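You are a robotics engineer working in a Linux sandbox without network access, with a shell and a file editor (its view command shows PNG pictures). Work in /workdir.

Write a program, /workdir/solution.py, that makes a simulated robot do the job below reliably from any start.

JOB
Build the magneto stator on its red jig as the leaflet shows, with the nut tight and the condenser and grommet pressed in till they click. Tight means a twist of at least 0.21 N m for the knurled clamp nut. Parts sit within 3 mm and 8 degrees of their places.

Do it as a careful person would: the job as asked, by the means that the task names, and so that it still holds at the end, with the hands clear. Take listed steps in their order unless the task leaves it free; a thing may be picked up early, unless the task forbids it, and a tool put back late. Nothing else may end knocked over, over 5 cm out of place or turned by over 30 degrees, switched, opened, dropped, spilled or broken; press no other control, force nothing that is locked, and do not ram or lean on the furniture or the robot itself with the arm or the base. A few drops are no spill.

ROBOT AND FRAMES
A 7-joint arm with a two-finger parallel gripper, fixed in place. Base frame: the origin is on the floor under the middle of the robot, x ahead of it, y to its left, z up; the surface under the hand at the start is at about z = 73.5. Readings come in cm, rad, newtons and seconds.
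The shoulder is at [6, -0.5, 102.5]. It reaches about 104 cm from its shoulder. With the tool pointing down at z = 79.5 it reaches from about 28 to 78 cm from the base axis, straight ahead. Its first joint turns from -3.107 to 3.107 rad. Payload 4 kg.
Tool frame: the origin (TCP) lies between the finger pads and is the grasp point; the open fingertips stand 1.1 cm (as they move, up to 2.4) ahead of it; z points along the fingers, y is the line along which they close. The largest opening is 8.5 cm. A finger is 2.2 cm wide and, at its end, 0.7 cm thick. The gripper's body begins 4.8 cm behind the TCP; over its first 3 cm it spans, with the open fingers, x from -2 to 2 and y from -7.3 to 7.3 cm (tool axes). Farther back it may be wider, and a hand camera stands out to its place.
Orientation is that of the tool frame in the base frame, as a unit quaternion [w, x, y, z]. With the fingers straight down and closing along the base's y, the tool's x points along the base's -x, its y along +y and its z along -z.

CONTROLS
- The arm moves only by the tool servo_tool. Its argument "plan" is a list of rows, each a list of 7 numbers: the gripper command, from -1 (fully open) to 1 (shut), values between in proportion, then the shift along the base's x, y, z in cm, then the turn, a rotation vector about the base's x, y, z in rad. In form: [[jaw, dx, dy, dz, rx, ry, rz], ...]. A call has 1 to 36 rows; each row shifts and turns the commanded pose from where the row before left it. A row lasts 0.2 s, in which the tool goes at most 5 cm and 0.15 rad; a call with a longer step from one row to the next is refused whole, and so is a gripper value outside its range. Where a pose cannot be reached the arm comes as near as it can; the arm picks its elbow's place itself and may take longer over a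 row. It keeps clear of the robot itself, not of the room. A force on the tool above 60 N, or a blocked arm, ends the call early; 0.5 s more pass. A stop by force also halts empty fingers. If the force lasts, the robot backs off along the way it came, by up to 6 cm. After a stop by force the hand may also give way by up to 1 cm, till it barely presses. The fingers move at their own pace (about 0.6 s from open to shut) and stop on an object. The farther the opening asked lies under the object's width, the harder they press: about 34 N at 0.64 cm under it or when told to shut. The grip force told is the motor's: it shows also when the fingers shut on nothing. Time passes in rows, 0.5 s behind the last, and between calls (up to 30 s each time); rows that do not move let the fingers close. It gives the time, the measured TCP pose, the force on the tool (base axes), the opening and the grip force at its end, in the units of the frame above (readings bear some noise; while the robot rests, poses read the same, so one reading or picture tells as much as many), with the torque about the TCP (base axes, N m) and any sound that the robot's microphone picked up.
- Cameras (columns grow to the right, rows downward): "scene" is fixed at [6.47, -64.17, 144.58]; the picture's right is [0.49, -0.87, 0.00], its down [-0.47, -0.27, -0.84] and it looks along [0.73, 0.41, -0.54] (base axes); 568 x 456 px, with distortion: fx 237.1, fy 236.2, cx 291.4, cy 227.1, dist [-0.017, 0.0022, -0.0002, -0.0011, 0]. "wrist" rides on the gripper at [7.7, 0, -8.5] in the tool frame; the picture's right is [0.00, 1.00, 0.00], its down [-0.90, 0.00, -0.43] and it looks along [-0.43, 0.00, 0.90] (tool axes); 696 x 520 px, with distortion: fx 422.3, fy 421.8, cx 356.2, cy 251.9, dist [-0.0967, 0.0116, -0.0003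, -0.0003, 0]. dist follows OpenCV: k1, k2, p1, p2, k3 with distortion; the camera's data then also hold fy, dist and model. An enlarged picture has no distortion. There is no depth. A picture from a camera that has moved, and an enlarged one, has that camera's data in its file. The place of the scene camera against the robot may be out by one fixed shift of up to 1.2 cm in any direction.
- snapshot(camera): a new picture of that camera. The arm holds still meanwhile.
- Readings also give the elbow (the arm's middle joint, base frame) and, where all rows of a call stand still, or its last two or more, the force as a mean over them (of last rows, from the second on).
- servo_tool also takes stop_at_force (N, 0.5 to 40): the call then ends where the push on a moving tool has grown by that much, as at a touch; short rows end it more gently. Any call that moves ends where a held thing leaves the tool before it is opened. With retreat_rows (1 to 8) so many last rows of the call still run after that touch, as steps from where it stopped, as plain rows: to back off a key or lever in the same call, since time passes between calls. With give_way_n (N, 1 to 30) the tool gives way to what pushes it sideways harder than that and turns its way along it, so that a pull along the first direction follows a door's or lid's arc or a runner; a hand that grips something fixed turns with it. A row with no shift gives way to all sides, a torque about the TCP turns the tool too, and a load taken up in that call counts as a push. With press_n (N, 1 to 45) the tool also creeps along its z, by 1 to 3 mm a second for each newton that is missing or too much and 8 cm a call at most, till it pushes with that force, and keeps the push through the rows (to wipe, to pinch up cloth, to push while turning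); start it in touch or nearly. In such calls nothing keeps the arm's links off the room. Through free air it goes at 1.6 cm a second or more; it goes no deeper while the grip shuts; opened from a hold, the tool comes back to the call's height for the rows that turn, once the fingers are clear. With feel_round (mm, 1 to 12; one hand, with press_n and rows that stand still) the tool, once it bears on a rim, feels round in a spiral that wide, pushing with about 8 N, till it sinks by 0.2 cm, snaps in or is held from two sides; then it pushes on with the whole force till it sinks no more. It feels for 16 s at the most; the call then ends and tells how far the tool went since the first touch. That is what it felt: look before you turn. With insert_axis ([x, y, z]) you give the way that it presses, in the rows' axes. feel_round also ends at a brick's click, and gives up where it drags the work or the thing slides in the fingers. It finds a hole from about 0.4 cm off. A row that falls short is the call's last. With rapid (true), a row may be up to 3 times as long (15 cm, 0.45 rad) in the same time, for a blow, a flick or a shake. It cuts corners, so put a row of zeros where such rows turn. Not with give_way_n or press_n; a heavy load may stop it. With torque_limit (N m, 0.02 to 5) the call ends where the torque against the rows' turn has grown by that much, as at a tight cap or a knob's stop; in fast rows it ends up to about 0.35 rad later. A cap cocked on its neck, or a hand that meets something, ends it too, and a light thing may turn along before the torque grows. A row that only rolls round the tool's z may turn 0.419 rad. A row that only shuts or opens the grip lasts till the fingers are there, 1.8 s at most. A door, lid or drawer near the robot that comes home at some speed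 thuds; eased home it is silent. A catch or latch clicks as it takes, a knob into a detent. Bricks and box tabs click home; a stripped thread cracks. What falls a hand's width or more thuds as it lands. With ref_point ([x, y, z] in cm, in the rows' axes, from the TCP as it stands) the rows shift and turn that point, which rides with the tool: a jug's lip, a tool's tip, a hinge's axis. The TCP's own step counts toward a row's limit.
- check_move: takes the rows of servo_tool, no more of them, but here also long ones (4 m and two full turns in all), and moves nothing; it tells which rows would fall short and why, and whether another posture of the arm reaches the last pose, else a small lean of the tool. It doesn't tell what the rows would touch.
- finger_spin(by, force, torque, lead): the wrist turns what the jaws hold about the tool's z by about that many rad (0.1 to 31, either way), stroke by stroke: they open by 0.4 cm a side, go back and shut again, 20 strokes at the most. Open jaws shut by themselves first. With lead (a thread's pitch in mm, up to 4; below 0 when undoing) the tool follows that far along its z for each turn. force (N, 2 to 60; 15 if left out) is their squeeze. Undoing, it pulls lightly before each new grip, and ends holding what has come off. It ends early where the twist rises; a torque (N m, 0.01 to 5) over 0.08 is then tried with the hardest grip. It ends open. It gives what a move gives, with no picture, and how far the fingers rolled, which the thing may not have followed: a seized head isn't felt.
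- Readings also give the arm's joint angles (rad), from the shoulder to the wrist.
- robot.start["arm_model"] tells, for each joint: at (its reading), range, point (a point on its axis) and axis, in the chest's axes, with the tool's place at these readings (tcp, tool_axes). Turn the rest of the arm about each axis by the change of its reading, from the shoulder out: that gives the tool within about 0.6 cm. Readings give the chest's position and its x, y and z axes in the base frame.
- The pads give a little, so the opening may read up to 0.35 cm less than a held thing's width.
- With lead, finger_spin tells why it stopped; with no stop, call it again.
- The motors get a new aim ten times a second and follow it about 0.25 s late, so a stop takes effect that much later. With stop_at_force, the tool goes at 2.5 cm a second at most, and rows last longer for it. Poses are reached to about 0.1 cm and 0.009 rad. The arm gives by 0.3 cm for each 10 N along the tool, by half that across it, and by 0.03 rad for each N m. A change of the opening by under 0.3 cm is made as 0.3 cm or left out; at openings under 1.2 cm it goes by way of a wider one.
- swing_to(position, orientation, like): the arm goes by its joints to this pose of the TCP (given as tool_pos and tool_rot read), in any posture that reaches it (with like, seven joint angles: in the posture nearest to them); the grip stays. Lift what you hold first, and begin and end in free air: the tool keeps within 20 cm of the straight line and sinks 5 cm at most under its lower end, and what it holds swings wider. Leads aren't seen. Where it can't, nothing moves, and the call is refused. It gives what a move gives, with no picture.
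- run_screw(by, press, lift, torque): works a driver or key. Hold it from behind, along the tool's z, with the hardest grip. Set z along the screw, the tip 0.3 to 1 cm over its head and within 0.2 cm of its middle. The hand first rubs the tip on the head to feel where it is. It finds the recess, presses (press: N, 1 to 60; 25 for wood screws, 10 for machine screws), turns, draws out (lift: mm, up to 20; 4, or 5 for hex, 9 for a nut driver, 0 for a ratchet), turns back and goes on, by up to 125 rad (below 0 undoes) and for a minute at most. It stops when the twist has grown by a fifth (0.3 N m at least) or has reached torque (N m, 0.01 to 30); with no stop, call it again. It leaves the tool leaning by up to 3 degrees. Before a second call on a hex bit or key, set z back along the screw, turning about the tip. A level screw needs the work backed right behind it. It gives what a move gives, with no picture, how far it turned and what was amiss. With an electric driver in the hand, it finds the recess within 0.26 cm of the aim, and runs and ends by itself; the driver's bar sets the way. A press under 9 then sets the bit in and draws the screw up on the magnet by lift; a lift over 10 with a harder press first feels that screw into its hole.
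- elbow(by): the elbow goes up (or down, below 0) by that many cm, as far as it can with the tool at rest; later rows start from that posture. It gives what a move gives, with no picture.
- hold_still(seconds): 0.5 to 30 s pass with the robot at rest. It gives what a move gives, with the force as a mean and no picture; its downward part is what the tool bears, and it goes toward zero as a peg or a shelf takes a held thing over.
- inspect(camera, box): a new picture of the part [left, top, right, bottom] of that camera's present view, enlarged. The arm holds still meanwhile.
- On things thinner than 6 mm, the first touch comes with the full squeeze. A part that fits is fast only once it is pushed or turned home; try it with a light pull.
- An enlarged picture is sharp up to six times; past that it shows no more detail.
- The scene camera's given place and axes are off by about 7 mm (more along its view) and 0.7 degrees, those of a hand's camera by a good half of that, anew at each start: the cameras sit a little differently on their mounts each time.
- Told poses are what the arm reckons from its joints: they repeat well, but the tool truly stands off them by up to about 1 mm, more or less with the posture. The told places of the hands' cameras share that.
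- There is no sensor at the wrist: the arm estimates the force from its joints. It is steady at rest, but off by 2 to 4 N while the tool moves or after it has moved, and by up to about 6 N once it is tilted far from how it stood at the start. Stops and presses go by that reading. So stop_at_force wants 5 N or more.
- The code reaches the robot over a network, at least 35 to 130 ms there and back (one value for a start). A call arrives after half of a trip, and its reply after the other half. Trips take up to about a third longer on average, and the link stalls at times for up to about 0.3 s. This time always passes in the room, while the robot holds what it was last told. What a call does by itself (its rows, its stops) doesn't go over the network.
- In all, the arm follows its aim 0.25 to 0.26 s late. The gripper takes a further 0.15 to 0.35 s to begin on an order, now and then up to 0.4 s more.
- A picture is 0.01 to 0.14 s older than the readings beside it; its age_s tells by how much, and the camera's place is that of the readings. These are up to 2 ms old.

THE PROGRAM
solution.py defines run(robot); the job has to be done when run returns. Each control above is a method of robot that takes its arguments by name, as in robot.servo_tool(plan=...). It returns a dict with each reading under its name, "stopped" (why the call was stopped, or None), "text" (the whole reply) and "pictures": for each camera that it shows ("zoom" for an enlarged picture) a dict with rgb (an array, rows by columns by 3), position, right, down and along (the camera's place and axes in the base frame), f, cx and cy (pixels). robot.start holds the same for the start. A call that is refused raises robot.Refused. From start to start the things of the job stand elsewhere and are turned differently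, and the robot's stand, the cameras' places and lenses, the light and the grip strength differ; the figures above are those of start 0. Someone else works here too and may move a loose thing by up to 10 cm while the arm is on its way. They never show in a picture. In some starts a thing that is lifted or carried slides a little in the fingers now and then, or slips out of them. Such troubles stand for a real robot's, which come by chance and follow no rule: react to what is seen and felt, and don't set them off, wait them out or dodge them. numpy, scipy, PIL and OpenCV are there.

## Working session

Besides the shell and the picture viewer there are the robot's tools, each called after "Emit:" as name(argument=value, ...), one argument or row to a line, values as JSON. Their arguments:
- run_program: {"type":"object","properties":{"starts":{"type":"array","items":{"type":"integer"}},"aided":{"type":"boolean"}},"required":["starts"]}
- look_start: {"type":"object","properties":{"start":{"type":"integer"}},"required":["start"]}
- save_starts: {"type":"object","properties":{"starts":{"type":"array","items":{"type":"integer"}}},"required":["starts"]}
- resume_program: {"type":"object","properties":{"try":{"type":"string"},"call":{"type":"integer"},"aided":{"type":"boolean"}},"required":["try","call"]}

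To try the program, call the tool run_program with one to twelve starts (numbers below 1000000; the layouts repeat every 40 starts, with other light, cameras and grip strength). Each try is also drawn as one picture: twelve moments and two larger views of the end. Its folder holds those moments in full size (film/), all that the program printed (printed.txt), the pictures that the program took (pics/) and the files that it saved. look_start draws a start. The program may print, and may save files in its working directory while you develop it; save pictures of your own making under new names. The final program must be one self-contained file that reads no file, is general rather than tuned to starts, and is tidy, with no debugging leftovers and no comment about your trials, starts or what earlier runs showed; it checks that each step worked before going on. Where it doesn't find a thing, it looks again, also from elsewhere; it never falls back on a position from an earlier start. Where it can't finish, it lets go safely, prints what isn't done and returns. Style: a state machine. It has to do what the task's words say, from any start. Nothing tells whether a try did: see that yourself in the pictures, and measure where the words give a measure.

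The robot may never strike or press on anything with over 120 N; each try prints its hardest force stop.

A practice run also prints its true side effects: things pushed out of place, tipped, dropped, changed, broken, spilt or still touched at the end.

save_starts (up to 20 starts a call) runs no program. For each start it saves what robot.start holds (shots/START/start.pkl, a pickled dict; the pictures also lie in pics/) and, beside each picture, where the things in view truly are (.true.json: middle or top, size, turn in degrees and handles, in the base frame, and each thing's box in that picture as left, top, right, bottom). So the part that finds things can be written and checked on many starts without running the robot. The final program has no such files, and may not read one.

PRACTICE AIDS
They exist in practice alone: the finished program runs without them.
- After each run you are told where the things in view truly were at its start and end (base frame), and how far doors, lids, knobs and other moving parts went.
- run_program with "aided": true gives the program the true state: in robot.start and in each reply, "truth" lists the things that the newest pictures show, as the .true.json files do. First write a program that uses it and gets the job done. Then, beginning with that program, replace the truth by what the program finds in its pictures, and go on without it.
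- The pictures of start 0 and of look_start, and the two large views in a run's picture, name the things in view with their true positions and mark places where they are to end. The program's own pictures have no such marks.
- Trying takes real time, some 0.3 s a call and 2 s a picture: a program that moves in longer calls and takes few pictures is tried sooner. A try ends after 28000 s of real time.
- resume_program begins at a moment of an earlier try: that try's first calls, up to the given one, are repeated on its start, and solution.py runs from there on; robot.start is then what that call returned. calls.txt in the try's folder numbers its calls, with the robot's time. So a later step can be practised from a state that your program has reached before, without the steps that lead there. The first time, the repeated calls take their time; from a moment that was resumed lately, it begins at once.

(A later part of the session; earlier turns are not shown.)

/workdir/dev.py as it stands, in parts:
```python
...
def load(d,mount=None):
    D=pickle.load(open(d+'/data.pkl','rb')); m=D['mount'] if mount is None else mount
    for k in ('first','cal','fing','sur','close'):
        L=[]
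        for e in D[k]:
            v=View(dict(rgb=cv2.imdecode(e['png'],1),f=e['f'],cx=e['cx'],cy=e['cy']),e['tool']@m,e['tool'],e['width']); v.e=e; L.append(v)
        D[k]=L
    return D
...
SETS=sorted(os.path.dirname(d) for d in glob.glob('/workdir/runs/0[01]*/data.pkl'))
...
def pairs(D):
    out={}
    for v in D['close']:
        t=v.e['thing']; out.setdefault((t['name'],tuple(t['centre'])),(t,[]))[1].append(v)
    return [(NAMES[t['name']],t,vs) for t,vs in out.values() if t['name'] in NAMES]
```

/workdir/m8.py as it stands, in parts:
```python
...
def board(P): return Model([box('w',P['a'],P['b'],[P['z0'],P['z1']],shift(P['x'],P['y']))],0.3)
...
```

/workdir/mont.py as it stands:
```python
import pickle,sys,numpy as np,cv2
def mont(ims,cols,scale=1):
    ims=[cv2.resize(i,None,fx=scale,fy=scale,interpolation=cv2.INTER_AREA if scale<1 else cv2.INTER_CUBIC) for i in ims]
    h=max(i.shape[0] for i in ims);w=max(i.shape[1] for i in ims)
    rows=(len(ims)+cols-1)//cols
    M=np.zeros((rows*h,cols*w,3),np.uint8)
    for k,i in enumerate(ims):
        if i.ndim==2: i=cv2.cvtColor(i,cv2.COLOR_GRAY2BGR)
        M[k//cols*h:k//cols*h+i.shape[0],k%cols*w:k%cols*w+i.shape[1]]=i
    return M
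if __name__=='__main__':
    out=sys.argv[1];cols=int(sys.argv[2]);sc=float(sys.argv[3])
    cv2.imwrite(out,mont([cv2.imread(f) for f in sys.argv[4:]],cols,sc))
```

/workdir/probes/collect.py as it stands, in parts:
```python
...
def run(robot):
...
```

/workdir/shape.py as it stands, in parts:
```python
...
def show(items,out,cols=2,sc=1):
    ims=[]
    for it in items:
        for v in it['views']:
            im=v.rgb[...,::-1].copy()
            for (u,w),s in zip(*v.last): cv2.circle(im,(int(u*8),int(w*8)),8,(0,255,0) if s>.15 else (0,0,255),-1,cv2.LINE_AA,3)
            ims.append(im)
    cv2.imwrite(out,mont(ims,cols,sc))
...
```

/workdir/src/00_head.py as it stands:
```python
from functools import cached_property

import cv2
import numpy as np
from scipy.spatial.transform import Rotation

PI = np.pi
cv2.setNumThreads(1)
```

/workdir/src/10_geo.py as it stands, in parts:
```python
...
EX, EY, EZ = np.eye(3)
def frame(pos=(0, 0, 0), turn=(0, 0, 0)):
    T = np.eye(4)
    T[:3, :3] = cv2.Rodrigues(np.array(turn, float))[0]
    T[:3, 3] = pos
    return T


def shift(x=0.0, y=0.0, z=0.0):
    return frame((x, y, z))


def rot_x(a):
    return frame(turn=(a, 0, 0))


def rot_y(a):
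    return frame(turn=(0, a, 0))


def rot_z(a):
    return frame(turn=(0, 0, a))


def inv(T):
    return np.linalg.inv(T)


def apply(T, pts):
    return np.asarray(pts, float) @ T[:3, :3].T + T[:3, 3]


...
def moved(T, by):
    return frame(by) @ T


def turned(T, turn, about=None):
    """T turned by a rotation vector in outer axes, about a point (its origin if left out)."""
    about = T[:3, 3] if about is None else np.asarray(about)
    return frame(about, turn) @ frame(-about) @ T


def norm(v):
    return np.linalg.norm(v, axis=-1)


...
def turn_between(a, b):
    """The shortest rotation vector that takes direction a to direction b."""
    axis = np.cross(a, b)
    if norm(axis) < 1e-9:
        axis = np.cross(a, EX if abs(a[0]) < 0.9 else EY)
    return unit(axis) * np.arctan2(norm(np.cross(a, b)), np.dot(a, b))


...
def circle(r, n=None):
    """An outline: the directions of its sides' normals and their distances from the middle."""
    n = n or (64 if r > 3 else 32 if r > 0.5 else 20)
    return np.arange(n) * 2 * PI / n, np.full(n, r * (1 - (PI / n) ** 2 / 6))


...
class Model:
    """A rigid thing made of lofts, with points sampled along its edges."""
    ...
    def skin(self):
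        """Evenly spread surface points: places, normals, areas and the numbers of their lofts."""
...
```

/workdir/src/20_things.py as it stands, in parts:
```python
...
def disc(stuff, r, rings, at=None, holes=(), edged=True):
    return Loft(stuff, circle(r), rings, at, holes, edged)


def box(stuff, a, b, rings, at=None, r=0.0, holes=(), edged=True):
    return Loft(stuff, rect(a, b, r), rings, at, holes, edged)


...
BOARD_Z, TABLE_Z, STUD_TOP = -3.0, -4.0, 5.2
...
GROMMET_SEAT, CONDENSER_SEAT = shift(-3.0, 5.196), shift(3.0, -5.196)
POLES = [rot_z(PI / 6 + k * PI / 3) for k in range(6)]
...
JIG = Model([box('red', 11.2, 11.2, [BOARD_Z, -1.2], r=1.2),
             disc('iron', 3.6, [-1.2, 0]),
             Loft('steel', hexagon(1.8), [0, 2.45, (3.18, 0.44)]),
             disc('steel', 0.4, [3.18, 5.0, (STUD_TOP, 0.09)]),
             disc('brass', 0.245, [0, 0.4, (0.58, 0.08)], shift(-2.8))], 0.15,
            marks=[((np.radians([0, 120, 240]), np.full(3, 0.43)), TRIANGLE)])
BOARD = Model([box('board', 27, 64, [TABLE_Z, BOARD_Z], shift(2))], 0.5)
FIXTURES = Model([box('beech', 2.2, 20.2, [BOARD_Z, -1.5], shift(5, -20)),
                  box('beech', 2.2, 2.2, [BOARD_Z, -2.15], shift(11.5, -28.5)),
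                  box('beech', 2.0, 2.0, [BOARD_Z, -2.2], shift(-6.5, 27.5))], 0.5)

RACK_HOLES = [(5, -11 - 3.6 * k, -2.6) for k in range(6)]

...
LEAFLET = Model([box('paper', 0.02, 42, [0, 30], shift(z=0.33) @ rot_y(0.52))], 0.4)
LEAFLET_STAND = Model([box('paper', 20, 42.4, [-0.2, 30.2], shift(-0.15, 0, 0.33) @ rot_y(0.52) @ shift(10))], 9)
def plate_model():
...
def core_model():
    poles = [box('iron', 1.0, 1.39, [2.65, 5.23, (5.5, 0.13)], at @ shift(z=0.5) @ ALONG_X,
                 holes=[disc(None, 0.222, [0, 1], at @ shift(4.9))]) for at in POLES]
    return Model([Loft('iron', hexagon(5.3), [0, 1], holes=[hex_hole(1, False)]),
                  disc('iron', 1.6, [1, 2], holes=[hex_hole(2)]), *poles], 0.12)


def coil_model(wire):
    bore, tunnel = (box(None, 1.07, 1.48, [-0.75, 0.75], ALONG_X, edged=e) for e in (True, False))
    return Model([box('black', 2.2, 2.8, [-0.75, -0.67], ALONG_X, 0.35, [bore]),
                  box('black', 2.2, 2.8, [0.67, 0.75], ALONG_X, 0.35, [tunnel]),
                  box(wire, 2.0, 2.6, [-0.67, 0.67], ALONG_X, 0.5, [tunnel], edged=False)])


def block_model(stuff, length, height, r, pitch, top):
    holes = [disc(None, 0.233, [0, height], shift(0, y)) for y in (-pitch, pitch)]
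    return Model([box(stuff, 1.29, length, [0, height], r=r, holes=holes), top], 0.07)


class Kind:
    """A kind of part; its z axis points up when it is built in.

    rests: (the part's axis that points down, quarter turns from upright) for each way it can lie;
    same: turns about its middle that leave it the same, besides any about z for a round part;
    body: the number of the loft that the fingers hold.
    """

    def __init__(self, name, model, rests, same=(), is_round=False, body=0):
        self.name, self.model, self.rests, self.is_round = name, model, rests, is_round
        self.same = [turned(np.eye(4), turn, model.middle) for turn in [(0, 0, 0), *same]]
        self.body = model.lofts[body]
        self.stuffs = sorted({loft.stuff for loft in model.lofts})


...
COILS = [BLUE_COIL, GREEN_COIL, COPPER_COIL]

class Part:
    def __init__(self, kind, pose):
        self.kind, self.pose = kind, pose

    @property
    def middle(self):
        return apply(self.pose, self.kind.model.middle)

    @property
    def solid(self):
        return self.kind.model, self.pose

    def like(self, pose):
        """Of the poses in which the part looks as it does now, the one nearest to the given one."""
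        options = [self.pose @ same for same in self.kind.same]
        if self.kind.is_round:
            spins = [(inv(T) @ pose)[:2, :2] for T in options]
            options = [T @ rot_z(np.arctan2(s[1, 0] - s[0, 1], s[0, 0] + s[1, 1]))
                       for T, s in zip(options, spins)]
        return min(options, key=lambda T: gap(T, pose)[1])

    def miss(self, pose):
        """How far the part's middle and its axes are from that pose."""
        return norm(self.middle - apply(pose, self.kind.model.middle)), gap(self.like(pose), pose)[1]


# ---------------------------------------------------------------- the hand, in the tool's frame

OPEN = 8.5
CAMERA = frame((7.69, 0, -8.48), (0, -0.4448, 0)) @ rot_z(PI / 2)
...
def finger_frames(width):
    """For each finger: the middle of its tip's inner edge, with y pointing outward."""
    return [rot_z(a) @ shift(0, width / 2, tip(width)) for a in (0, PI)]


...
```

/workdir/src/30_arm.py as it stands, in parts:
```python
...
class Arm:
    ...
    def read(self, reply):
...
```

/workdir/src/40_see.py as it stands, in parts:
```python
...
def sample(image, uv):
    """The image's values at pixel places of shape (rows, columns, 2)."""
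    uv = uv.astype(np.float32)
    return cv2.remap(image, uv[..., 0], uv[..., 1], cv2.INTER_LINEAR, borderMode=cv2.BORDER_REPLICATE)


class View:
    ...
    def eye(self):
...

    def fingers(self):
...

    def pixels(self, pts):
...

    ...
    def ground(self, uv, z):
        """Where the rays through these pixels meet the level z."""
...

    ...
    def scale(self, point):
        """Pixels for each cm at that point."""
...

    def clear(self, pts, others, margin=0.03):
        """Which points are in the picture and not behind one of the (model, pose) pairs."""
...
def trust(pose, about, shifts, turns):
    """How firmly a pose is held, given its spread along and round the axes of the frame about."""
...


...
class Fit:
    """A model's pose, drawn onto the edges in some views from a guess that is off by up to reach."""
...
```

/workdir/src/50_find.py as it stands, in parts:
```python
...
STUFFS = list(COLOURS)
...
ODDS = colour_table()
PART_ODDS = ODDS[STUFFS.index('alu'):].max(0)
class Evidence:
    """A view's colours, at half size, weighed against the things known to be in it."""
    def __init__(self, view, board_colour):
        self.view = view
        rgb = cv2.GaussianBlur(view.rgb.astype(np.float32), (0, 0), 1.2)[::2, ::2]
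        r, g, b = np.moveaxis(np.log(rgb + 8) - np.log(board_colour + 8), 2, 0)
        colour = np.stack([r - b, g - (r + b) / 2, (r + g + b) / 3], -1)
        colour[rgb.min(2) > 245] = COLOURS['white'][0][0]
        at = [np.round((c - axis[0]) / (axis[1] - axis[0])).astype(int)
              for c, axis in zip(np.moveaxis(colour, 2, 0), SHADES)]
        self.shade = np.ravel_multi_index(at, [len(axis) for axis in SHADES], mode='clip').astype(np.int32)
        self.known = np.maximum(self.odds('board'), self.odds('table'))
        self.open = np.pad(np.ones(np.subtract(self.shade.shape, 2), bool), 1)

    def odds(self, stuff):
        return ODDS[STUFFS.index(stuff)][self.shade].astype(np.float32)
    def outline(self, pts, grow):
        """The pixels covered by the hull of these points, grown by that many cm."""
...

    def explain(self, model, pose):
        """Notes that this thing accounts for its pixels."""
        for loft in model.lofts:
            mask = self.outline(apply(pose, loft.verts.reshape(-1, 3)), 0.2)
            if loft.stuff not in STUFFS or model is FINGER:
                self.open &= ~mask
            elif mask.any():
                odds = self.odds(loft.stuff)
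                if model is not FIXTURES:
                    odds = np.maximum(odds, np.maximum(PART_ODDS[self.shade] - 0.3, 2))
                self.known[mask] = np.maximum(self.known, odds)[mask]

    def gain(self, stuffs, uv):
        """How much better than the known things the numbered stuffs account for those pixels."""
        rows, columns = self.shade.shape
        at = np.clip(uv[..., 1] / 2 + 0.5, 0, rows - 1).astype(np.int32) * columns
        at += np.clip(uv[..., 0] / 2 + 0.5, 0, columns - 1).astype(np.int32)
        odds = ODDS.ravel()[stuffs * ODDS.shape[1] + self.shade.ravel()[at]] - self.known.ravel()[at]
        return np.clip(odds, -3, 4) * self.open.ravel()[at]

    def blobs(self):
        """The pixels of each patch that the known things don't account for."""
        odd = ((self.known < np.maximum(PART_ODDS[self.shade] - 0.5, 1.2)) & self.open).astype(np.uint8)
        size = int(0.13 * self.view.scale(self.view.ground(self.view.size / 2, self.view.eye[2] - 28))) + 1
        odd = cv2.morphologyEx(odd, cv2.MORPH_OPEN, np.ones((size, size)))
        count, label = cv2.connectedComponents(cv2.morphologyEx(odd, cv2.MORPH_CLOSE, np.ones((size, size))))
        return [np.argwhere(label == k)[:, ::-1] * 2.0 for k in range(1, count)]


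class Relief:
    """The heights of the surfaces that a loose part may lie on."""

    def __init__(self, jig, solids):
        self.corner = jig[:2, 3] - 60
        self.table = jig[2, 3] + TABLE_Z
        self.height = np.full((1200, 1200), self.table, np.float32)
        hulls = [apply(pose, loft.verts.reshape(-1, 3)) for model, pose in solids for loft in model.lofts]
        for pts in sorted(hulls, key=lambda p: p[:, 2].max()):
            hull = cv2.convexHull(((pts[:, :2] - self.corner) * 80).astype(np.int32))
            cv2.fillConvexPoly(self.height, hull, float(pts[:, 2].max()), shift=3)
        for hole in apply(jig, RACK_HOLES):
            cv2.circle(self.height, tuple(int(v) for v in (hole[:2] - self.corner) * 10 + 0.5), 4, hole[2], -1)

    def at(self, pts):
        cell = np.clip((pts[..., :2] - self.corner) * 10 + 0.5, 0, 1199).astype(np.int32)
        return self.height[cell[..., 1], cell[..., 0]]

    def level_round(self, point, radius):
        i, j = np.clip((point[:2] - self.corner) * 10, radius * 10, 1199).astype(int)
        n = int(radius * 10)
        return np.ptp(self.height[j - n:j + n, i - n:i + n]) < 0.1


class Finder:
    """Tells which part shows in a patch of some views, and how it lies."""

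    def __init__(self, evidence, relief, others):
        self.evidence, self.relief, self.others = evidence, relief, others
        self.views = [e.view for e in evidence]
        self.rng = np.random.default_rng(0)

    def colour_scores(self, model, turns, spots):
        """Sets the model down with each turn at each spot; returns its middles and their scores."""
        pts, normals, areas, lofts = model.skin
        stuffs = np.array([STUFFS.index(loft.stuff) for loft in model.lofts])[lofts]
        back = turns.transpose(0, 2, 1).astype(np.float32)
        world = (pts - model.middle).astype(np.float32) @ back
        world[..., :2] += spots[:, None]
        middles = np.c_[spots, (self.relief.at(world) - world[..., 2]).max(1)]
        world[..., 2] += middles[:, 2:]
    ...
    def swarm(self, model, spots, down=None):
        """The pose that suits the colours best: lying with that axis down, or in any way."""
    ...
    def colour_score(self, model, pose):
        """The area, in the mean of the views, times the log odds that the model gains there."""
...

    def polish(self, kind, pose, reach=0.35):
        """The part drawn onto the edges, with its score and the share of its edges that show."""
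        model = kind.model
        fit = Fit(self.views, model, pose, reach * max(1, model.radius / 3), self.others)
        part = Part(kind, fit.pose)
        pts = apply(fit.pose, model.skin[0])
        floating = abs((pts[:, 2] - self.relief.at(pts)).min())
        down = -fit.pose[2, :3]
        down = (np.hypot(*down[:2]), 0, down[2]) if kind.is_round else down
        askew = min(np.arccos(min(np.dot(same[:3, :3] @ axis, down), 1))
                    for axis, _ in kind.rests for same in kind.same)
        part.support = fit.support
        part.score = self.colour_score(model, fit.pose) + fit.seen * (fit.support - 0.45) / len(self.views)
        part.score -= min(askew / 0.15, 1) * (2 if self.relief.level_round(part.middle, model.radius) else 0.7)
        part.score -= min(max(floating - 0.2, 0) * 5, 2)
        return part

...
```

View /workdir/v/a.png

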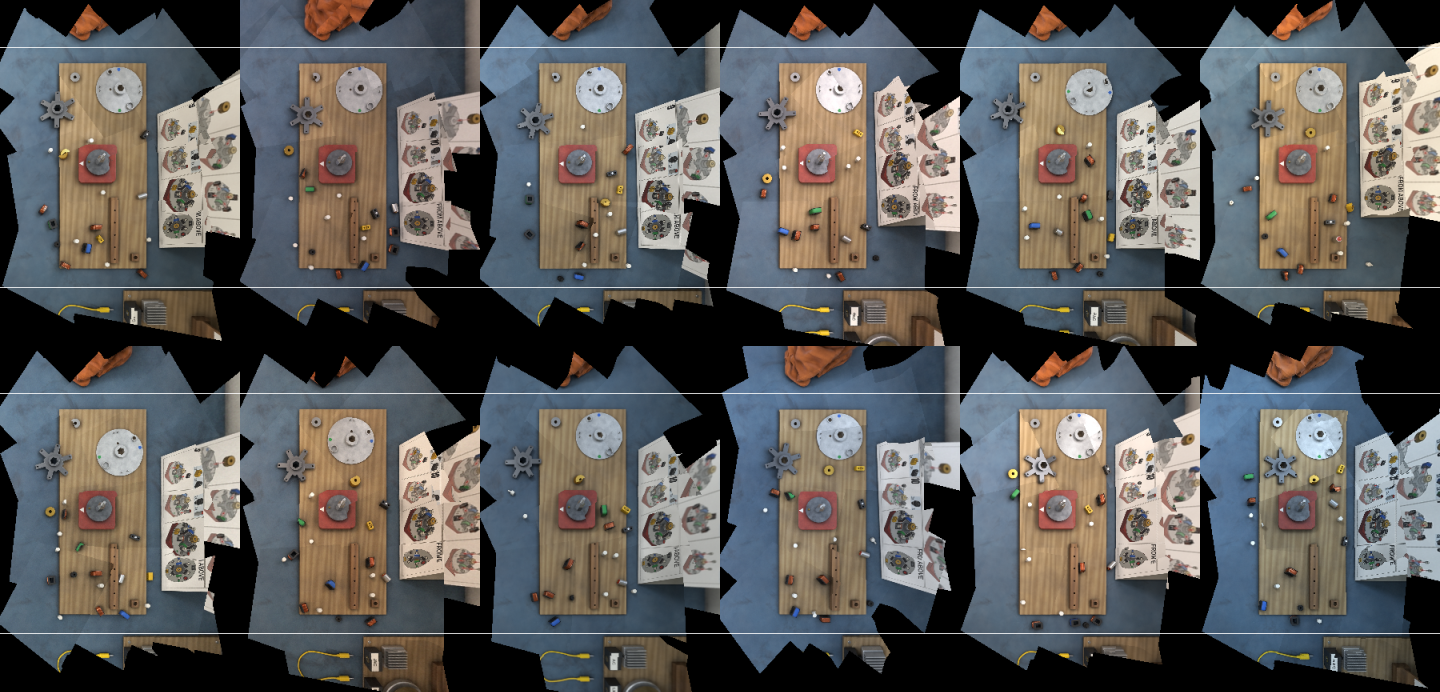

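```bash
cd /workdir && python3 - <<'E'
s=open('src/20_things.py').read()
a=s.index("class Kind:"); b=s.index("class Part:")
s=s[:a]+'''def pinch(z, width, a, b, turn=np.eye(4)):
    """Two faces to hold: a tool frame between them, their distance and their half sizes in it."""
    return shift(z=z) @ turn @ rot_y(PI), width, a, b


class Kind:
    """A kind of part; its z axis points up when it is built in.

    rests: (the part's axis that points down, quarter turns from upright) for each way it can lie;
    same: turns about its middle that leave it the same, besides any about z for a round part;
    body: the number of the loft that the fingers hold.
    """

    def __init__(self, name, model, pinches, rests, same=(), is_round=False, body=0):
        self.name, self.model, self.pinches, self.is_round = name, model, pinches, is_round
        self.same = [turned(np.eye(4), turn, model.middle) for turn in [(0, 0, 0), *same]]
        self.rests, self.body = rests, model.lofts[body]
        self.is_wide = model.radius > 4

    def rest_near(self, down):
        """The way of lying that is nearest to having this axis down: its axis and quarter turns."""
        spin = rot_z(np.arctan2(down[1], down[0]) * self.is_round)
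        ways = [((spin @ same)[:3, :3] @ axis, flips) for axis, flips in self.rests for same in self.same]
        return max(ways, key=lambda way: way[0] @ down)


UPRIGHT, ON_SIDE, ON_END, INVERTED = (-EZ, 0), (EX, 1), (EY, 1), (EZ, 2)
HALF_TURNS = PI * np.eye(3)
ACROSS_X, ACROSS_Z = rot_z(PI / 2), rot_x(PI / 2)

PLATE = Kind('back plate', plate_model(), [pinch(0.75, 3.6, 0, 0.45)], [UPRIGHT], body=1)
CORE = Kind('core', core_model(), [pinch(1.5, 3.2, 0, 0.5)], [UPRIGHT],
            [k * PI / 3 * EZ for k in range(1, 6)], body=1)
WASHER = Kind('washer', Model([disc('steel', 1.39, [0, 0.4], holes=[disc(None, 0.48, [0, 0.4])])]),
              [pinch(0.2, 2.78, 0, 0.2)], [UPRIGHT], HALF_TURNS[:1], True)
NUT = Kind('nut', Model([disc('brass', 1.48, [0, 1.4], holes=[disc(None, 0.42, [0, 1.4])])]),
           [pinch(0.7, 2.96, 0, 0.7)], [UPRIGHT, ON_SIDE], HALF_TURNS[:1], True)
BLUE_COIL, GREEN_COIL, COPPER_COIL = COILS = [
    Kind(wire + ' coil', coil_model(wire),
         [pinch(0, 2.8, 0.72, 0.75), pinch(0, 1.5, 1.2, 1.0, ACROSS_X), pinch(0, 2.2, 0.72, 1.05, ACROSS_Z)],
         [UPRIGHT, ON_SIDE, ON_END], HALF_TURNS, body=2) for wire in ('blue', 'green', 'copper')]
PEG = Kind('peg', Model([disc('white', 0.2, [(0, 0.04), 0.1, 1.25]),
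                         disc('white', 0.6, [1.25, 2.08, (2.2, 0.07)])], 0.07),
           [pinch(1.7, 1.2, 0, 0.43)], [UPRIGHT, ON_SIDE, INVERTED], is_round=True, body=1)
TERMINAL = Kind('terminal block',
                block_model('yellow', 2.39, 1.3, 0.2, 0.6, box('brass', 0.8, 0.1, [1.3, 1.9])),
                [pinch(0.65, 1.29, 1.0, 0.62, ACROSS_X), pinch(0.65, 2.39, 0.45, 0.62)],
                [UPRIGHT, ON_SIDE, ON_END], HALF_TURNS[2:])
PICKUP = Kind('pickup', block_model('black', 2.79, 1.4, 0.3, 0.9, disc('steel', 0.3, [1.4, 1.48])),
              [pinch(0.7, 1.29, 1.1, 0.67, ACROSS_X), pinch(0.7, 2.79, 0.35, 0.67)],
              [UPRIGHT, ON_SIDE, ON_END, INVERTED], HALF_TURNS[2:])
GROMMET = Kind('grommet', Model([disc('black', 0.5, [(0, 0.1), 0.18, 0.63]),
                                 disc('black', 0.85, [(0.63, 0.09), 0.75, 1.45, (1.55, 0.09)])], 0.07),
               [pinch(1.1, 1.7, 0, 0.35)], [UPRIGHT, ON_SIDE, INVERTED], is_round=True, body=1)
CONDENSER = Kind('condenser', Model([disc('steel', 0.8, [(0, 0.12), 0.1, 2.48, (2.58, 0.12)]),
                                     disc('red', 0.65, [2.58, 2.63]),
                                     disc('brass', 0.15, [2.63, 3.0])], 0.08),
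                 [pinch(1.7, 1.6, 0, 0.75)], [UPRIGHT, ON_SIDE], is_round=True)
KINDS = [PLATE, CORE, WASHER, NUT, *COILS, PEG, TERMINAL, PICKUP, GROMMET, CONDENSER]


'''+s[b:]
s=s.replace('''

# ---------------------------------------------------------------- the hand, in''','''

class Seat(Part):
    """A part's place on its carrier. It goes in along way (its own axes), engaged for the last run."""

    def __init__(self, kind, carrier, at, run, way=-EZ):
        self.kind, self.carrier, self.at, self.run, self.own_way = kind, carrier, at, run, way
        self.filled = False

    @property
    def pose(self):
        return self.carrier.pose @ self.at

    @pose.setter
    def pose(self, pose):
        self.at = inv(self.carrier.pose) @ pose

    @property
    def way(self):
        return self.pose[:3, :3] @ self.own_way

    def short(self, part):
        """How far the part still has to go in."""
        return (self.middle - part.middle) @ self.way


def leaflet_steps(jig):
    """The seats in the order in which the leaflet fills them."""
    plate, core = Seat(PLATE, jig, shift(), STUD_TOP), Seat(CORE, jig, shift(z=1.2), STUD_TOP - 1.2)
    coils = zip([BLUE_COIL, GREEN_COIL] + 4 * [COPPER_COIL], [POLES[k] for k in (1, 4, 0, 2, 3, 5)])
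    return [plate, core, Seat(WASHER, core, shift(z=2.0), 2.0), Seat(NUT, core, shift(z=2.4), 1.6),
            *[Seat(kind, core, pole @ shift(3.4, 0, 0.5), 2.85, -EX) for kind, pole in coils],
            *[Seat(PEG, core, pole @ shift(4.9, 0, -0.25), 1.25) for pole in POLES],
            Seat(TERMINAL, plate, shift(-6.1, 0.13, 0.3), 0.9),
            Seat(PICKUP, plate, shift(6.1, 0, 0.3), 0.9),
            Seat(GROMMET, plate, GROMMET_SEAT @ shift(z=-0.03), 0.63),
            Seat(CONDENSER, plate, CONDENSER_SEAT @ shift(z=0.3), 0.6)]


# ---------------------------------------------------------------- the hand, in''')
s=s.replace('''RACK_HOLES =''','''# Room that the test rig, its leads and the rag take up beside the board.
CLUTTER = Model([box(None, 30, 22, [TABLE_Z, -2.8], shift(22.5, -49.2)),
                 box(None, 28, 20, [TABLE_Z, 3], shift(22.5, -50.5)),
                 box(None, 12, 21, [TABLE_Z, 22], shift(32, -49.5)),
                 box(None, 24, 18, [TABLE_Z, -2], shift(-4, -51)),
                 box(None, 28, 21, [TABLE_Z, 8], shift(1, 48.5))], 30)
RACK_HOLES =''')
s+='''

def shell(xs, ys, zs, pitch):
    """Points on the faces of a box."""
    axes = [np.linspace(a, b, int(np.ceil((b - a) / pitch)) + 1) for a, b in (xs, ys, zs)]
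    pts = np.stack(np.meshgrid(*axes), -1).reshape(-1, 3)
    return pts[((pts == pts.min(0)) | (pts == pts.max(0))).any(1)]


HAND_BODY = np.vstack([shell((-2, 2), (-7.2, 7.2), (-8.5, -4.8), 1.4),
                       shell((-5.5, 3.9), (-2, 2), (-10.5, -6.5), 1.4),
                       shell((6.6, 9.6), (-1.4, 1.4), (-11, -8.1), 1.4),
                       shell((3.5, 9.6), (-3, 3), (-14, -11), 1.5),
                       *[np.c_[r * np.cos(np.arange(16) * PI / 8), r * np.sin(np.arange(16) * PI / 8), [z] * 16]
                         for r, z in [(3.9, -8), (3.9, -10), *[(4.8, z) for z in range(-12, -38, -3)]]]])


@lru_cache(maxsize=64)
def finger_points(width, play):
    """Points on the room that the fingers take up from this opening to one wider by play a side."""
    back = [(x, np.interp(z, (0.5, 1.1, 4.9), (1.15, 1.4, 3.15)) + play, -z)
            for x in (-0.7, -0.35, 0, 0.35, 0.7) for z in np.arange(0.5, 5, 0.3)]
    pts = np.vstack([shell((-1.1, 1.1), (0.05, 0.72 + play), (-1.6, 0), 0.45),
                     shell((-1.1, 1.1), (0.05, 0.72 + play), (-3.8, -2.1), 0.75), back,
                     shell((-1.95, 1.95), (0.2, 3 + play), (-5, -3.9), 1.1)])
    return np.vstack([apply(at, pts) for at in finger_frames(width)])
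'''
open('src/20_things.py','w').write(s)
s=open('src/00_head.py').read().replace("import cached_property","import cached_property, lru_cache")
open('src/00_head.py','w').write(s)

s=open('src/50_find.py').read()
a=s.index("class Relief:"); b=s.index("class Finder:")
s=s[:a]+'''class Relief:
    """The height of the topmost surface at each place round the jig, in cells of 1 mm."""

    def __init__(self, jig, solids):
        self.corner = jig[:2, 3] - 60
        self.table = jig[2, 3] + TABLE_Z
        self.maps = {0: np.full((1200, 1200), self.table, np.float32)}
        for model, pose in solids:
            for loft in model.lofts:
                self.add(loft, pose)
                if model is FIXTURES and loft is model.lofts[0]:
                    for hole in apply(jig, RACK_HOLES):
                        cv2.circle(self.maps[0], tuple(map(int, self.cell(hole))), 4, hole[2], -1)

    def cell(self, pts):
        return np.clip((pts[..., :2] - self.corner) * 10 + 0.5, 0, 1199).astype(np.int32)

    def add(self, loft, pose):
        verts = apply(pose, loft.verts.reshape(-1, 3))
        low, high = self.cell(verts).min(0), self.cell(verts).max(0) + 1
        patch = self.maps[0][low[1]:high[1], low[0]:high[0]]
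        mask = np.zeros(patch.shape, np.uint8)
        hull = cv2.convexHull((((verts[:, :2] - self.corner) * 10 - low) * 8).astype(np.int32))
        cv2.fillConvexPoly(mask, hull, 1, shift=3)
        x, y = (self.corner[k] + np.arange(low[k], high[k]) / 10 for k in (0, 1))
        top = np.full(patch.shape, verts[:, 2].max())
        for normal in loft.normals @ pose[:3, :3].T:
            if 0.2 < normal[2] < 0.99999:
                plane = (verts @ normal).max() - normal[0] * x - normal[1] * y[:, None]
                top = np.minimum(top, plane / normal[2])
        np.maximum(patch, top * mask, out=patch)

    def at(self, pts, grow=0.0):
        """The greatest height within grow of each point."""
        if grow not in self.maps:
            size = (2 * round(grow * 10) + 1,) * 2
            shape = cv2.getStructuringElement(cv2.MORPH_ELLIPSE if grow < 1 else cv2.MORPH_RECT, size)
            self.maps[grow] = cv2.dilate(self.maps[0], shape)
        cell = self.cell(pts)
        return self.maps[grow][cell[..., 1], cell[..., 0]]

    def room(self, pts, grow=0.0):
        """How high each set of points keeps above everything."""
        return (pts[..., 2] - self.at(pts, grow)).min(-1)

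    def level_round(self, point, radius):
        ring = np.mgrid[-1:1:25j, -1:1:25j].reshape(2, -1).T
        return np.ptp(self.at(point[:2] + ring[norm(ring) <= 1] * radius)) < 0.1


'''+s[b:]
a=s.index("    def polish(self"); 
s=s[:a]+'''    def turn_plate(self, pose):
        """The plate's pose, turned so that its coloured dots lie on the pictures'."""
        turns = [pose @ rot_z(a) for a in np.arange(0, 2 * PI, 0.03)]
        votes = 0
        for dot in PLATE.model.lofts[-2:]:
            pts = np.array([apply(T, (dot.verts[0, ::4] + dot.middle) / 2) for T in turns])
            for e in self.evidence:
                votes += np.maximum(e.gain(STUFFS.index(dot.stuff), e.view.pixels(pts)), 0).sum(1)
        return turns[np.convolve(np.tile(votes, 3), np.hanning(7), 'same')[len(turns):-len(turns)].argmax()]

    def polish(self, kind, pose):
        """The part drawn onto the edges, with its score and the share of its edges that show."""
        model = kind.model
        fit = Fit(self.views, model, pose, 0.35 * max(1, model.radius / 3), self.others)
        if kind is PLATE:
            fit = Fit(self.views, model, self.turn_plate(fit.pose), 0.4, self.others)
        part = Part(kind, fit.pose)
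        floating = abs(self.relief.room(apply(fit.pose, model.skin[0])))
        askew = norm(turn_between(-fit.pose[2, :3], kind.rest_near(-fit.pose[2, :3])[0]))
        level = self.relief.level_round(part.middle, model.radius)
        part.support = fit.support
        part.score = self.colour_score(model, fit.pose) + fit.seen * (fit.support - 0.45) / len(self.views)
        part.score -= min(askew / 0.15, 1) * (2 if level else 0.7) + np.clip(5 * floating - 1, 0, 2)
        return part

    def lay_flat(self, part):
        """Sets a part that lies nearly flat squarely on its surface, if its edges bear that out."""
        model = part.kind.model
        down = part.pose[:3, :3] @ part.kind.rest_near(-part.pose[2, :3])[0]
        if norm(turn_between(down, -EZ)) < 0.14 / max(1, model.radius / 2):
            pose = turned(part.pose, turn_between(down, -EZ), part.middle)
            low = apply(pose, model.corners)
            low = low[low[:, 2] < low[:, 2].min() + 0.02]
            drop = np.percentile(low[:, 2] - self.relief.at(low), 20)
            pose = moved(pose, -EZ * drop * (abs(drop) < 0.5))
            held = trust(pose, frame(part.middle), (0.15, 0.15, 0.005), (0.001, 0.001, 0.05))
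            fit = Fit(self.views, model, pose, 0.25, self.others, held)
            if fit.support > part.support - 0.25:
                part.pose = fit.pose

    def suspects(self, evidence, blob, area):
        """The kinds whose colours and size would suit a good part of the patch."""
        odds = ODDS[:, evidence.shade[(blob[:, 1] // 2).astype(int), (blob[:, 0] // 2).astype(int)]]
        likely = (odds > 1.5) & (odds > odds.max(0) - 2.5)
        shares = [likely[STUFFS.index(kind.body.stuff)].mean() for kind in KINDS]
        return [kind for kind, share in zip(KINDS, shares)
                if share > 0.06 and share * area > (0.3 if kind.is_wide else 0.08) * kind.model.radius ** 2]

    def identify(self, evidence, blob):
        """Readings of the part that shows in this patch of one of the views, the best first."""
        view = evidence.view
        uv = blob[self.rng.integers(len(blob), size=200)]
        uv += (blob.mean(0) - uv) * self.rng.random((200, 1))
        under = self.relief.at(view.ground(uv, self.relief.table + 1.5))
        spots = view.ground(uv, under[:, None] + self.rng.uniform(0.3, 1.4, (200, 1)))
        area = len(blob) * (2 / view.scale(spots.mean(0))) ** 2
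        free = [None] * (1 if self.relief.level_round(spots.mean(0), 2.5) else 2)
        guesses = [(kind, *self.swarm(kind.model, spots[:, :2], down))
                   for kind in self.suspects(evidence, blob, area)
                   for down in [axis for axis, _ in kind.rests] + free]
        guesses.sort(key=lambda guess: -guess[2])
        parts = [self.polish(kind, pose) for kind, pose, score in guesses[:7] if score > 0.5 * guesses[0][2]]
        best = max(parts, key=lambda part: part.score, default=None)
        if best and best.kind in (PEG, TERMINAL, PICKUP, GROMMET, CONDENSER):
            for turn in HALF_TURNS[:1 if best.kind.is_round else 2]:
                parts.append(self.polish(best.kind, best.pose @ turned(np.eye(4), turn, best.kind.body.middle)))
        return sorted(parts, key=lambda part: -part.score)


class Bench:
    """What is known of the bench: the fixed things, the seats and the loose parts."""

    def __init__(self, jig, views):
        self.jig = Part(Kind('jig', JIG, [], []), jig)
        self.seats, self.loose, self.lumps = leaflet_steps(self.jig), [], []
        self.leaflet = jig @ shift(19, -1, TABLE_Z)
        pts = apply(jig, [(x, y, BOARD_Z) for x in range(-10, 14) for y in range(-10, 11)
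                          if max(abs(x), abs(y)) > 7])
        self.colour = np.median(np.vstack([
            sample(v.rgb, v.pixels(pts)[None])[0][v.clear(pts, [self.jig.solid, *v.fingers()], 0.3)]
            for v in views]), 0)

    def find_leaflet(self, views):
        held = trust(self.leaflet, self.leaflet, (1, 1.5, 0.01), (0.001, 0.001, 0.03))
        fits = [Fit(views, LEAFLET, self.leaflet @ shift(0, y), 2.0, held=held) for y in (-5, -2.5, 0, 2.5, 5)]
        self.leaflet = max(fits, key=lambda fit: fit.support).pose

    def standing(self, but=None):
        """The (model, pose) pairs of the board and all that is built on it."""
        parts = [self.jig] + [seat for seat in self.seats if seat.filled]
        return [(BOARD, self.jig.pose), (FIXTURES, self.jig.pose)] + [p.solid for p in parts if p is not but]

    def relief(self, but=None):
        """The heights of everything that the hand has to keep clear of."""
        loose = [part.solid for part in self.loose + self.lumps if part is not but]
        relief = Relief(self.jig.pose, self.standing() + loose +
                        [(CLUTTER, self.jig.pose), (LEAFLET_STAND, self.leaflet)])
        if but and but.kind.is_wide:
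            for loft in but.kind.model.lofts:
                if loft is not but.kind.body:
                    relief.add(loft, but.pose)
        return relief

    def study(self, views, point, radius, afresh=True):
        """Finds the loose parts that lie within the radius round the point; returns them."""
        def near(place):
            return norm((place - point)[:2]) < radius

        if afresh:
            self.loose = [part for part in self.loose if not near(part.middle)]
        self.lumps = [lump for lump in self.lumps if not near(lump.middle)]
        known = self.standing()[1:] + [part.solid for part in self.loose]
        evidence = [Evidence(view, self.colour) for view in views]
        for e in evidence:
            for solid in known + [(LEAFLET, self.leaflet), (CLUTTER, self.jig.pose)] + e.view.fingers():
                e.explain(*solid)
        finder, found = Finder(evidence, Relief(self.jig.pose, self.standing()), known), []
        for e in evidence:
            for _ in range(20):
                blobs = [(blob, e.view.ground(blob, self.jig.pose[2, 3] + BOARD_Z + 0.5)) for blob in e.blobs()]
                blobs = [(blob, at) for blob, at in blobs if near(at).mean() > 0.25
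                         and len(blob) * (2 / e.view.scale(at.mean(0))) ** 2 > 0.45]
                if not blobs:
                    break
                blob, at = max(blobs, key=lambda pair: len(pair[0]))
                parts = finder.identify(e, blob)
                if parts and parts[0].support > 0.5 and parts[0].score > 2 * parts[0].kind.model.radius ** 2:
                    part = parts[0]
                    part.rivals, part.views = parts[1:], len(views)
                    finder.lay_flat(part)
                    self.loose = [p for p in self.loose if norm(p.middle - part.middle) > 1] + [part]
                    found.append(part)
                    finder.others = finder.others + [part.solid]
                    for other in evidence:
                        other.explain(*part.solid)
                else:
                    e.dismiss(blob)
                    if parts and parts[0].score > 3:
                        self.lumps.append(parts[0])
        return found
'''
s=s.replace('''    def gain(self, stuffs, uv):''','''    def dismiss(self, blob):
        self.dismissed[(blob[:, 1] // 2).astype(int), (blob[:, 0] // 2).astype(int)] = True

    def gain(self, stuffs, uv):''')
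s=s.replace('''np.subtract(self.shade.shape, 2), bool), 1)
''','''np.subtract(self.shade.shape, 2), bool), 1)
        self.dismissed = np.zeros_like(self.open)
''')
s=s.replace('''        odd = ((self.known < np.maximum(PART_ODDS[self.shade] - 0.5, 1.2)) & self.open).astype(np.uint8)
''','''        odd = self.known < np.maximum(PART_ODDS[self.shade] - 0.5, 1.2)
        odd = (odd & self.open & ~self.dismissed).astype(np.uint8)
''')
s=s.replace('''        for loft in model.lofts:
            mask = self.outline(apply(pose, loft.verts.reshape(-1, 3)), 0.2)
''','''        for loft in model.lofts:
            verts = apply(pose, loft.verts.reshape(-1, 3))
            if model is CLUTTER:
                verts[:, 2] = verts[:, 2].min()
            mask = self.outline(verts, 0.2)
''')
open('src/50_find.py','w').write(s)
E
cat > c7.py <<'E'
from dev import *
import time,collections
out=[]
for si in map(int,sys.argv[1:]):
    D=load(SETS[si]); t0=time.time(); B=Bench(D['jig'],D['cal']); B.find_leaflet(D['first'][-1:]+[D['sur'][k] for k in (2,3,8,9)]); t1=time.time()
    for v in D['sur']: B.study([v],v.e['p'],12.5,False)
    C=collections.Counter(p.kind.name for p in B.loose); W=collections.Counter(s.kind.name for s in B.seats)
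    print(si,'t %.1f %.1f'%(t1-t0,time.time()-t1),'extra',dict(C-W),'missing',dict(W-C),'lumps',[(p.kind.name,round(float(p.score),1),round(float(p.support),2),apply(inv(D['jig']),p.middle).round().tolist()) for p in B.lumps])
    for name,t,vs in pairs(D):
        p=min(B.loose,key=lambda p:norm(p.middle-t['centre'])); e=norm(p.middle-t['centre'])
        if e>.5 or not p.kind.name.endswith(name): print('   ',name,apply(inv(D['jig']),t['centre']).round(1),t['tilt'],'->',p.kind.name,round(e,2),round(p.score,1),round(p.support,2))
    for k in (C-W):
        print('    extra',k,[(apply(inv(D['jig']),p.middle).round().tolist(),round(float(p.score),1),round(float(p.support),2)) for p in sorted(B.loose,key=lambda p:p.score) if p.kind.name==k][:3])
    pickle.dump(dict(jig=D['jig'],leaflet=B.leaflet,loose=[(p.kind.name,p.pose) for p in B.loose]),open(f'scene{si}.pkl','wb'))
E
(python3 c7.py 0 1 2 3 4 5 6 > o1.txt 2>&1 & python3 c7.py 7 8 9 10 11 12 13 > o2.txt 2>&1; wait); cat o1.txt o2.txt
```

```text
0 t 1.7 16.1 extra {} missing {} lumps []
    copper coil [-10.2 -30.9  -1.9] 0 -> copper coil 0.58 24.1 0.97
1 t 1.4 14.9 extra {'condenser': 1} missing {} lumps []
    extra condenser [([-6.0, 17.0, -2.0], 7.5, 0.85), ([18.0, -13.0, -3.0], 19.9, 0.87)]
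2 t 1.2 12.5 extra {'pickup': 1} missing {'green coil': 1} lumps []
    green coil [-14.7 -10.4  -3.2] 90 -> pickup 0.29 19.9 0.66
    peg [ 15.3 -30.6  -1.9] 0 -> peg 1.13 10.2 0.96
    extra pickup [([-15.0, -10.0, -3.0], 19.9, 0.66), ([10.0, -3.0, -2.0], 24.0, 1.0)]
3 t 1.2 15.1 extra {} missing {} lumps [('pickup', 17.2, 0.19, [31.0, -18.0, -3.0])]
4 t 1.1 13.4 extra {} missing {} lumps []
5 t 1.5 16.0 extra {} missing {} lumps [('pickup', 15.6, 0.16, [34.0, -15.0, -3.0])]
6 t 1.3 14.2 extra {} missing {} lumps []
7 t 1.8 18.4 extra {} missing {} lumps [('condenser', 14.3, 0.28, [32.0, -20.0, -3.0])]
8 t 1.8 14.8 extra {'washer': 1, 'pickup': 2} missing {} lumps []
    extra washer [([23.0, -23.0, -3.0], 4.3, 0.76), ([-7.0, 27.0, -2.0], 30.0, 0.94)]
    extra pickup [([27.0, -22.0, -3.0], 10.8, 0.72), ([31.0, -22.0, -3.0], 18.2, 0.65), ([15.0, -6.0, -2.0], 23.3, 0.99)]
9 t 1.4 14.6 extra {} missing {} lumps [('washer', 5.0, 0.45, [33.0, 21.0, -3.0])]
10 t 1.6 19.4 extra {'pickup': 4} missing {} lumps []
    extra pickup [([24.0, -20.0, -3.0], 5.5, 0.64), ([-5.0, 18.0, -2.0], 15.2, 0.96), ([28.0, -21.0, -3.0], 15.6, 0.8)]
11 t 1.4 16.6 extra {'condenser': 2, 'peg': 1} missing {} lumps [('pickup', 15.7, 0.48, [31.0, -21.0, -3.0])]
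    washer [-6.5 27.6 -1.9] 0 -> washer 0.78 26.7 0.91
    extra condenser [([11.0, 2.0, -2.0], 16.7, 0.83), ([-2.0, 16.0, -2.0], 18.4, 0.75), ([-5.0, 18.0, -2.0], 19.6, 0.66)]
    extra peg [([-4.0, 16.0, -2.0], 3.3, 0.6), ([-7.0, -23.0, -2.0], 10.0, 1.0), ([-14.0, -10.0, -3.0], 10.3, 0.97)]
12 t 1.5 15.3 extra {'pickup': 1, 'grommet': 1} missing {} lumps [('core', 22.2, 0.15, [33.0, -14.0, -3.0])]
    extra pickup [([-7.0, 21.0, -2.0], 14.0, 0.93), ([10.0, 4.0, -2.0], 22.2, 1.0)]
    extra grommet [([-5.0, 17.0, -2.0], 7.4, 0.86), ([17.0, -25.0, -3.0], 15.4, 0.97)]
13 t 1.3 12.9 extra {'pickup': 2} missing {} lumps [('core', 13.3, 0.24, [29.0, -16.0, -2.0])]
    extra pickup [([-5.0, 18.0, -2.0], 9.1, 0.96), ([-2.0, 16.0, -2.0], 17.3, 0.96), ([17.0, 8.0, -3.0], 23.0, 0.85)]
```

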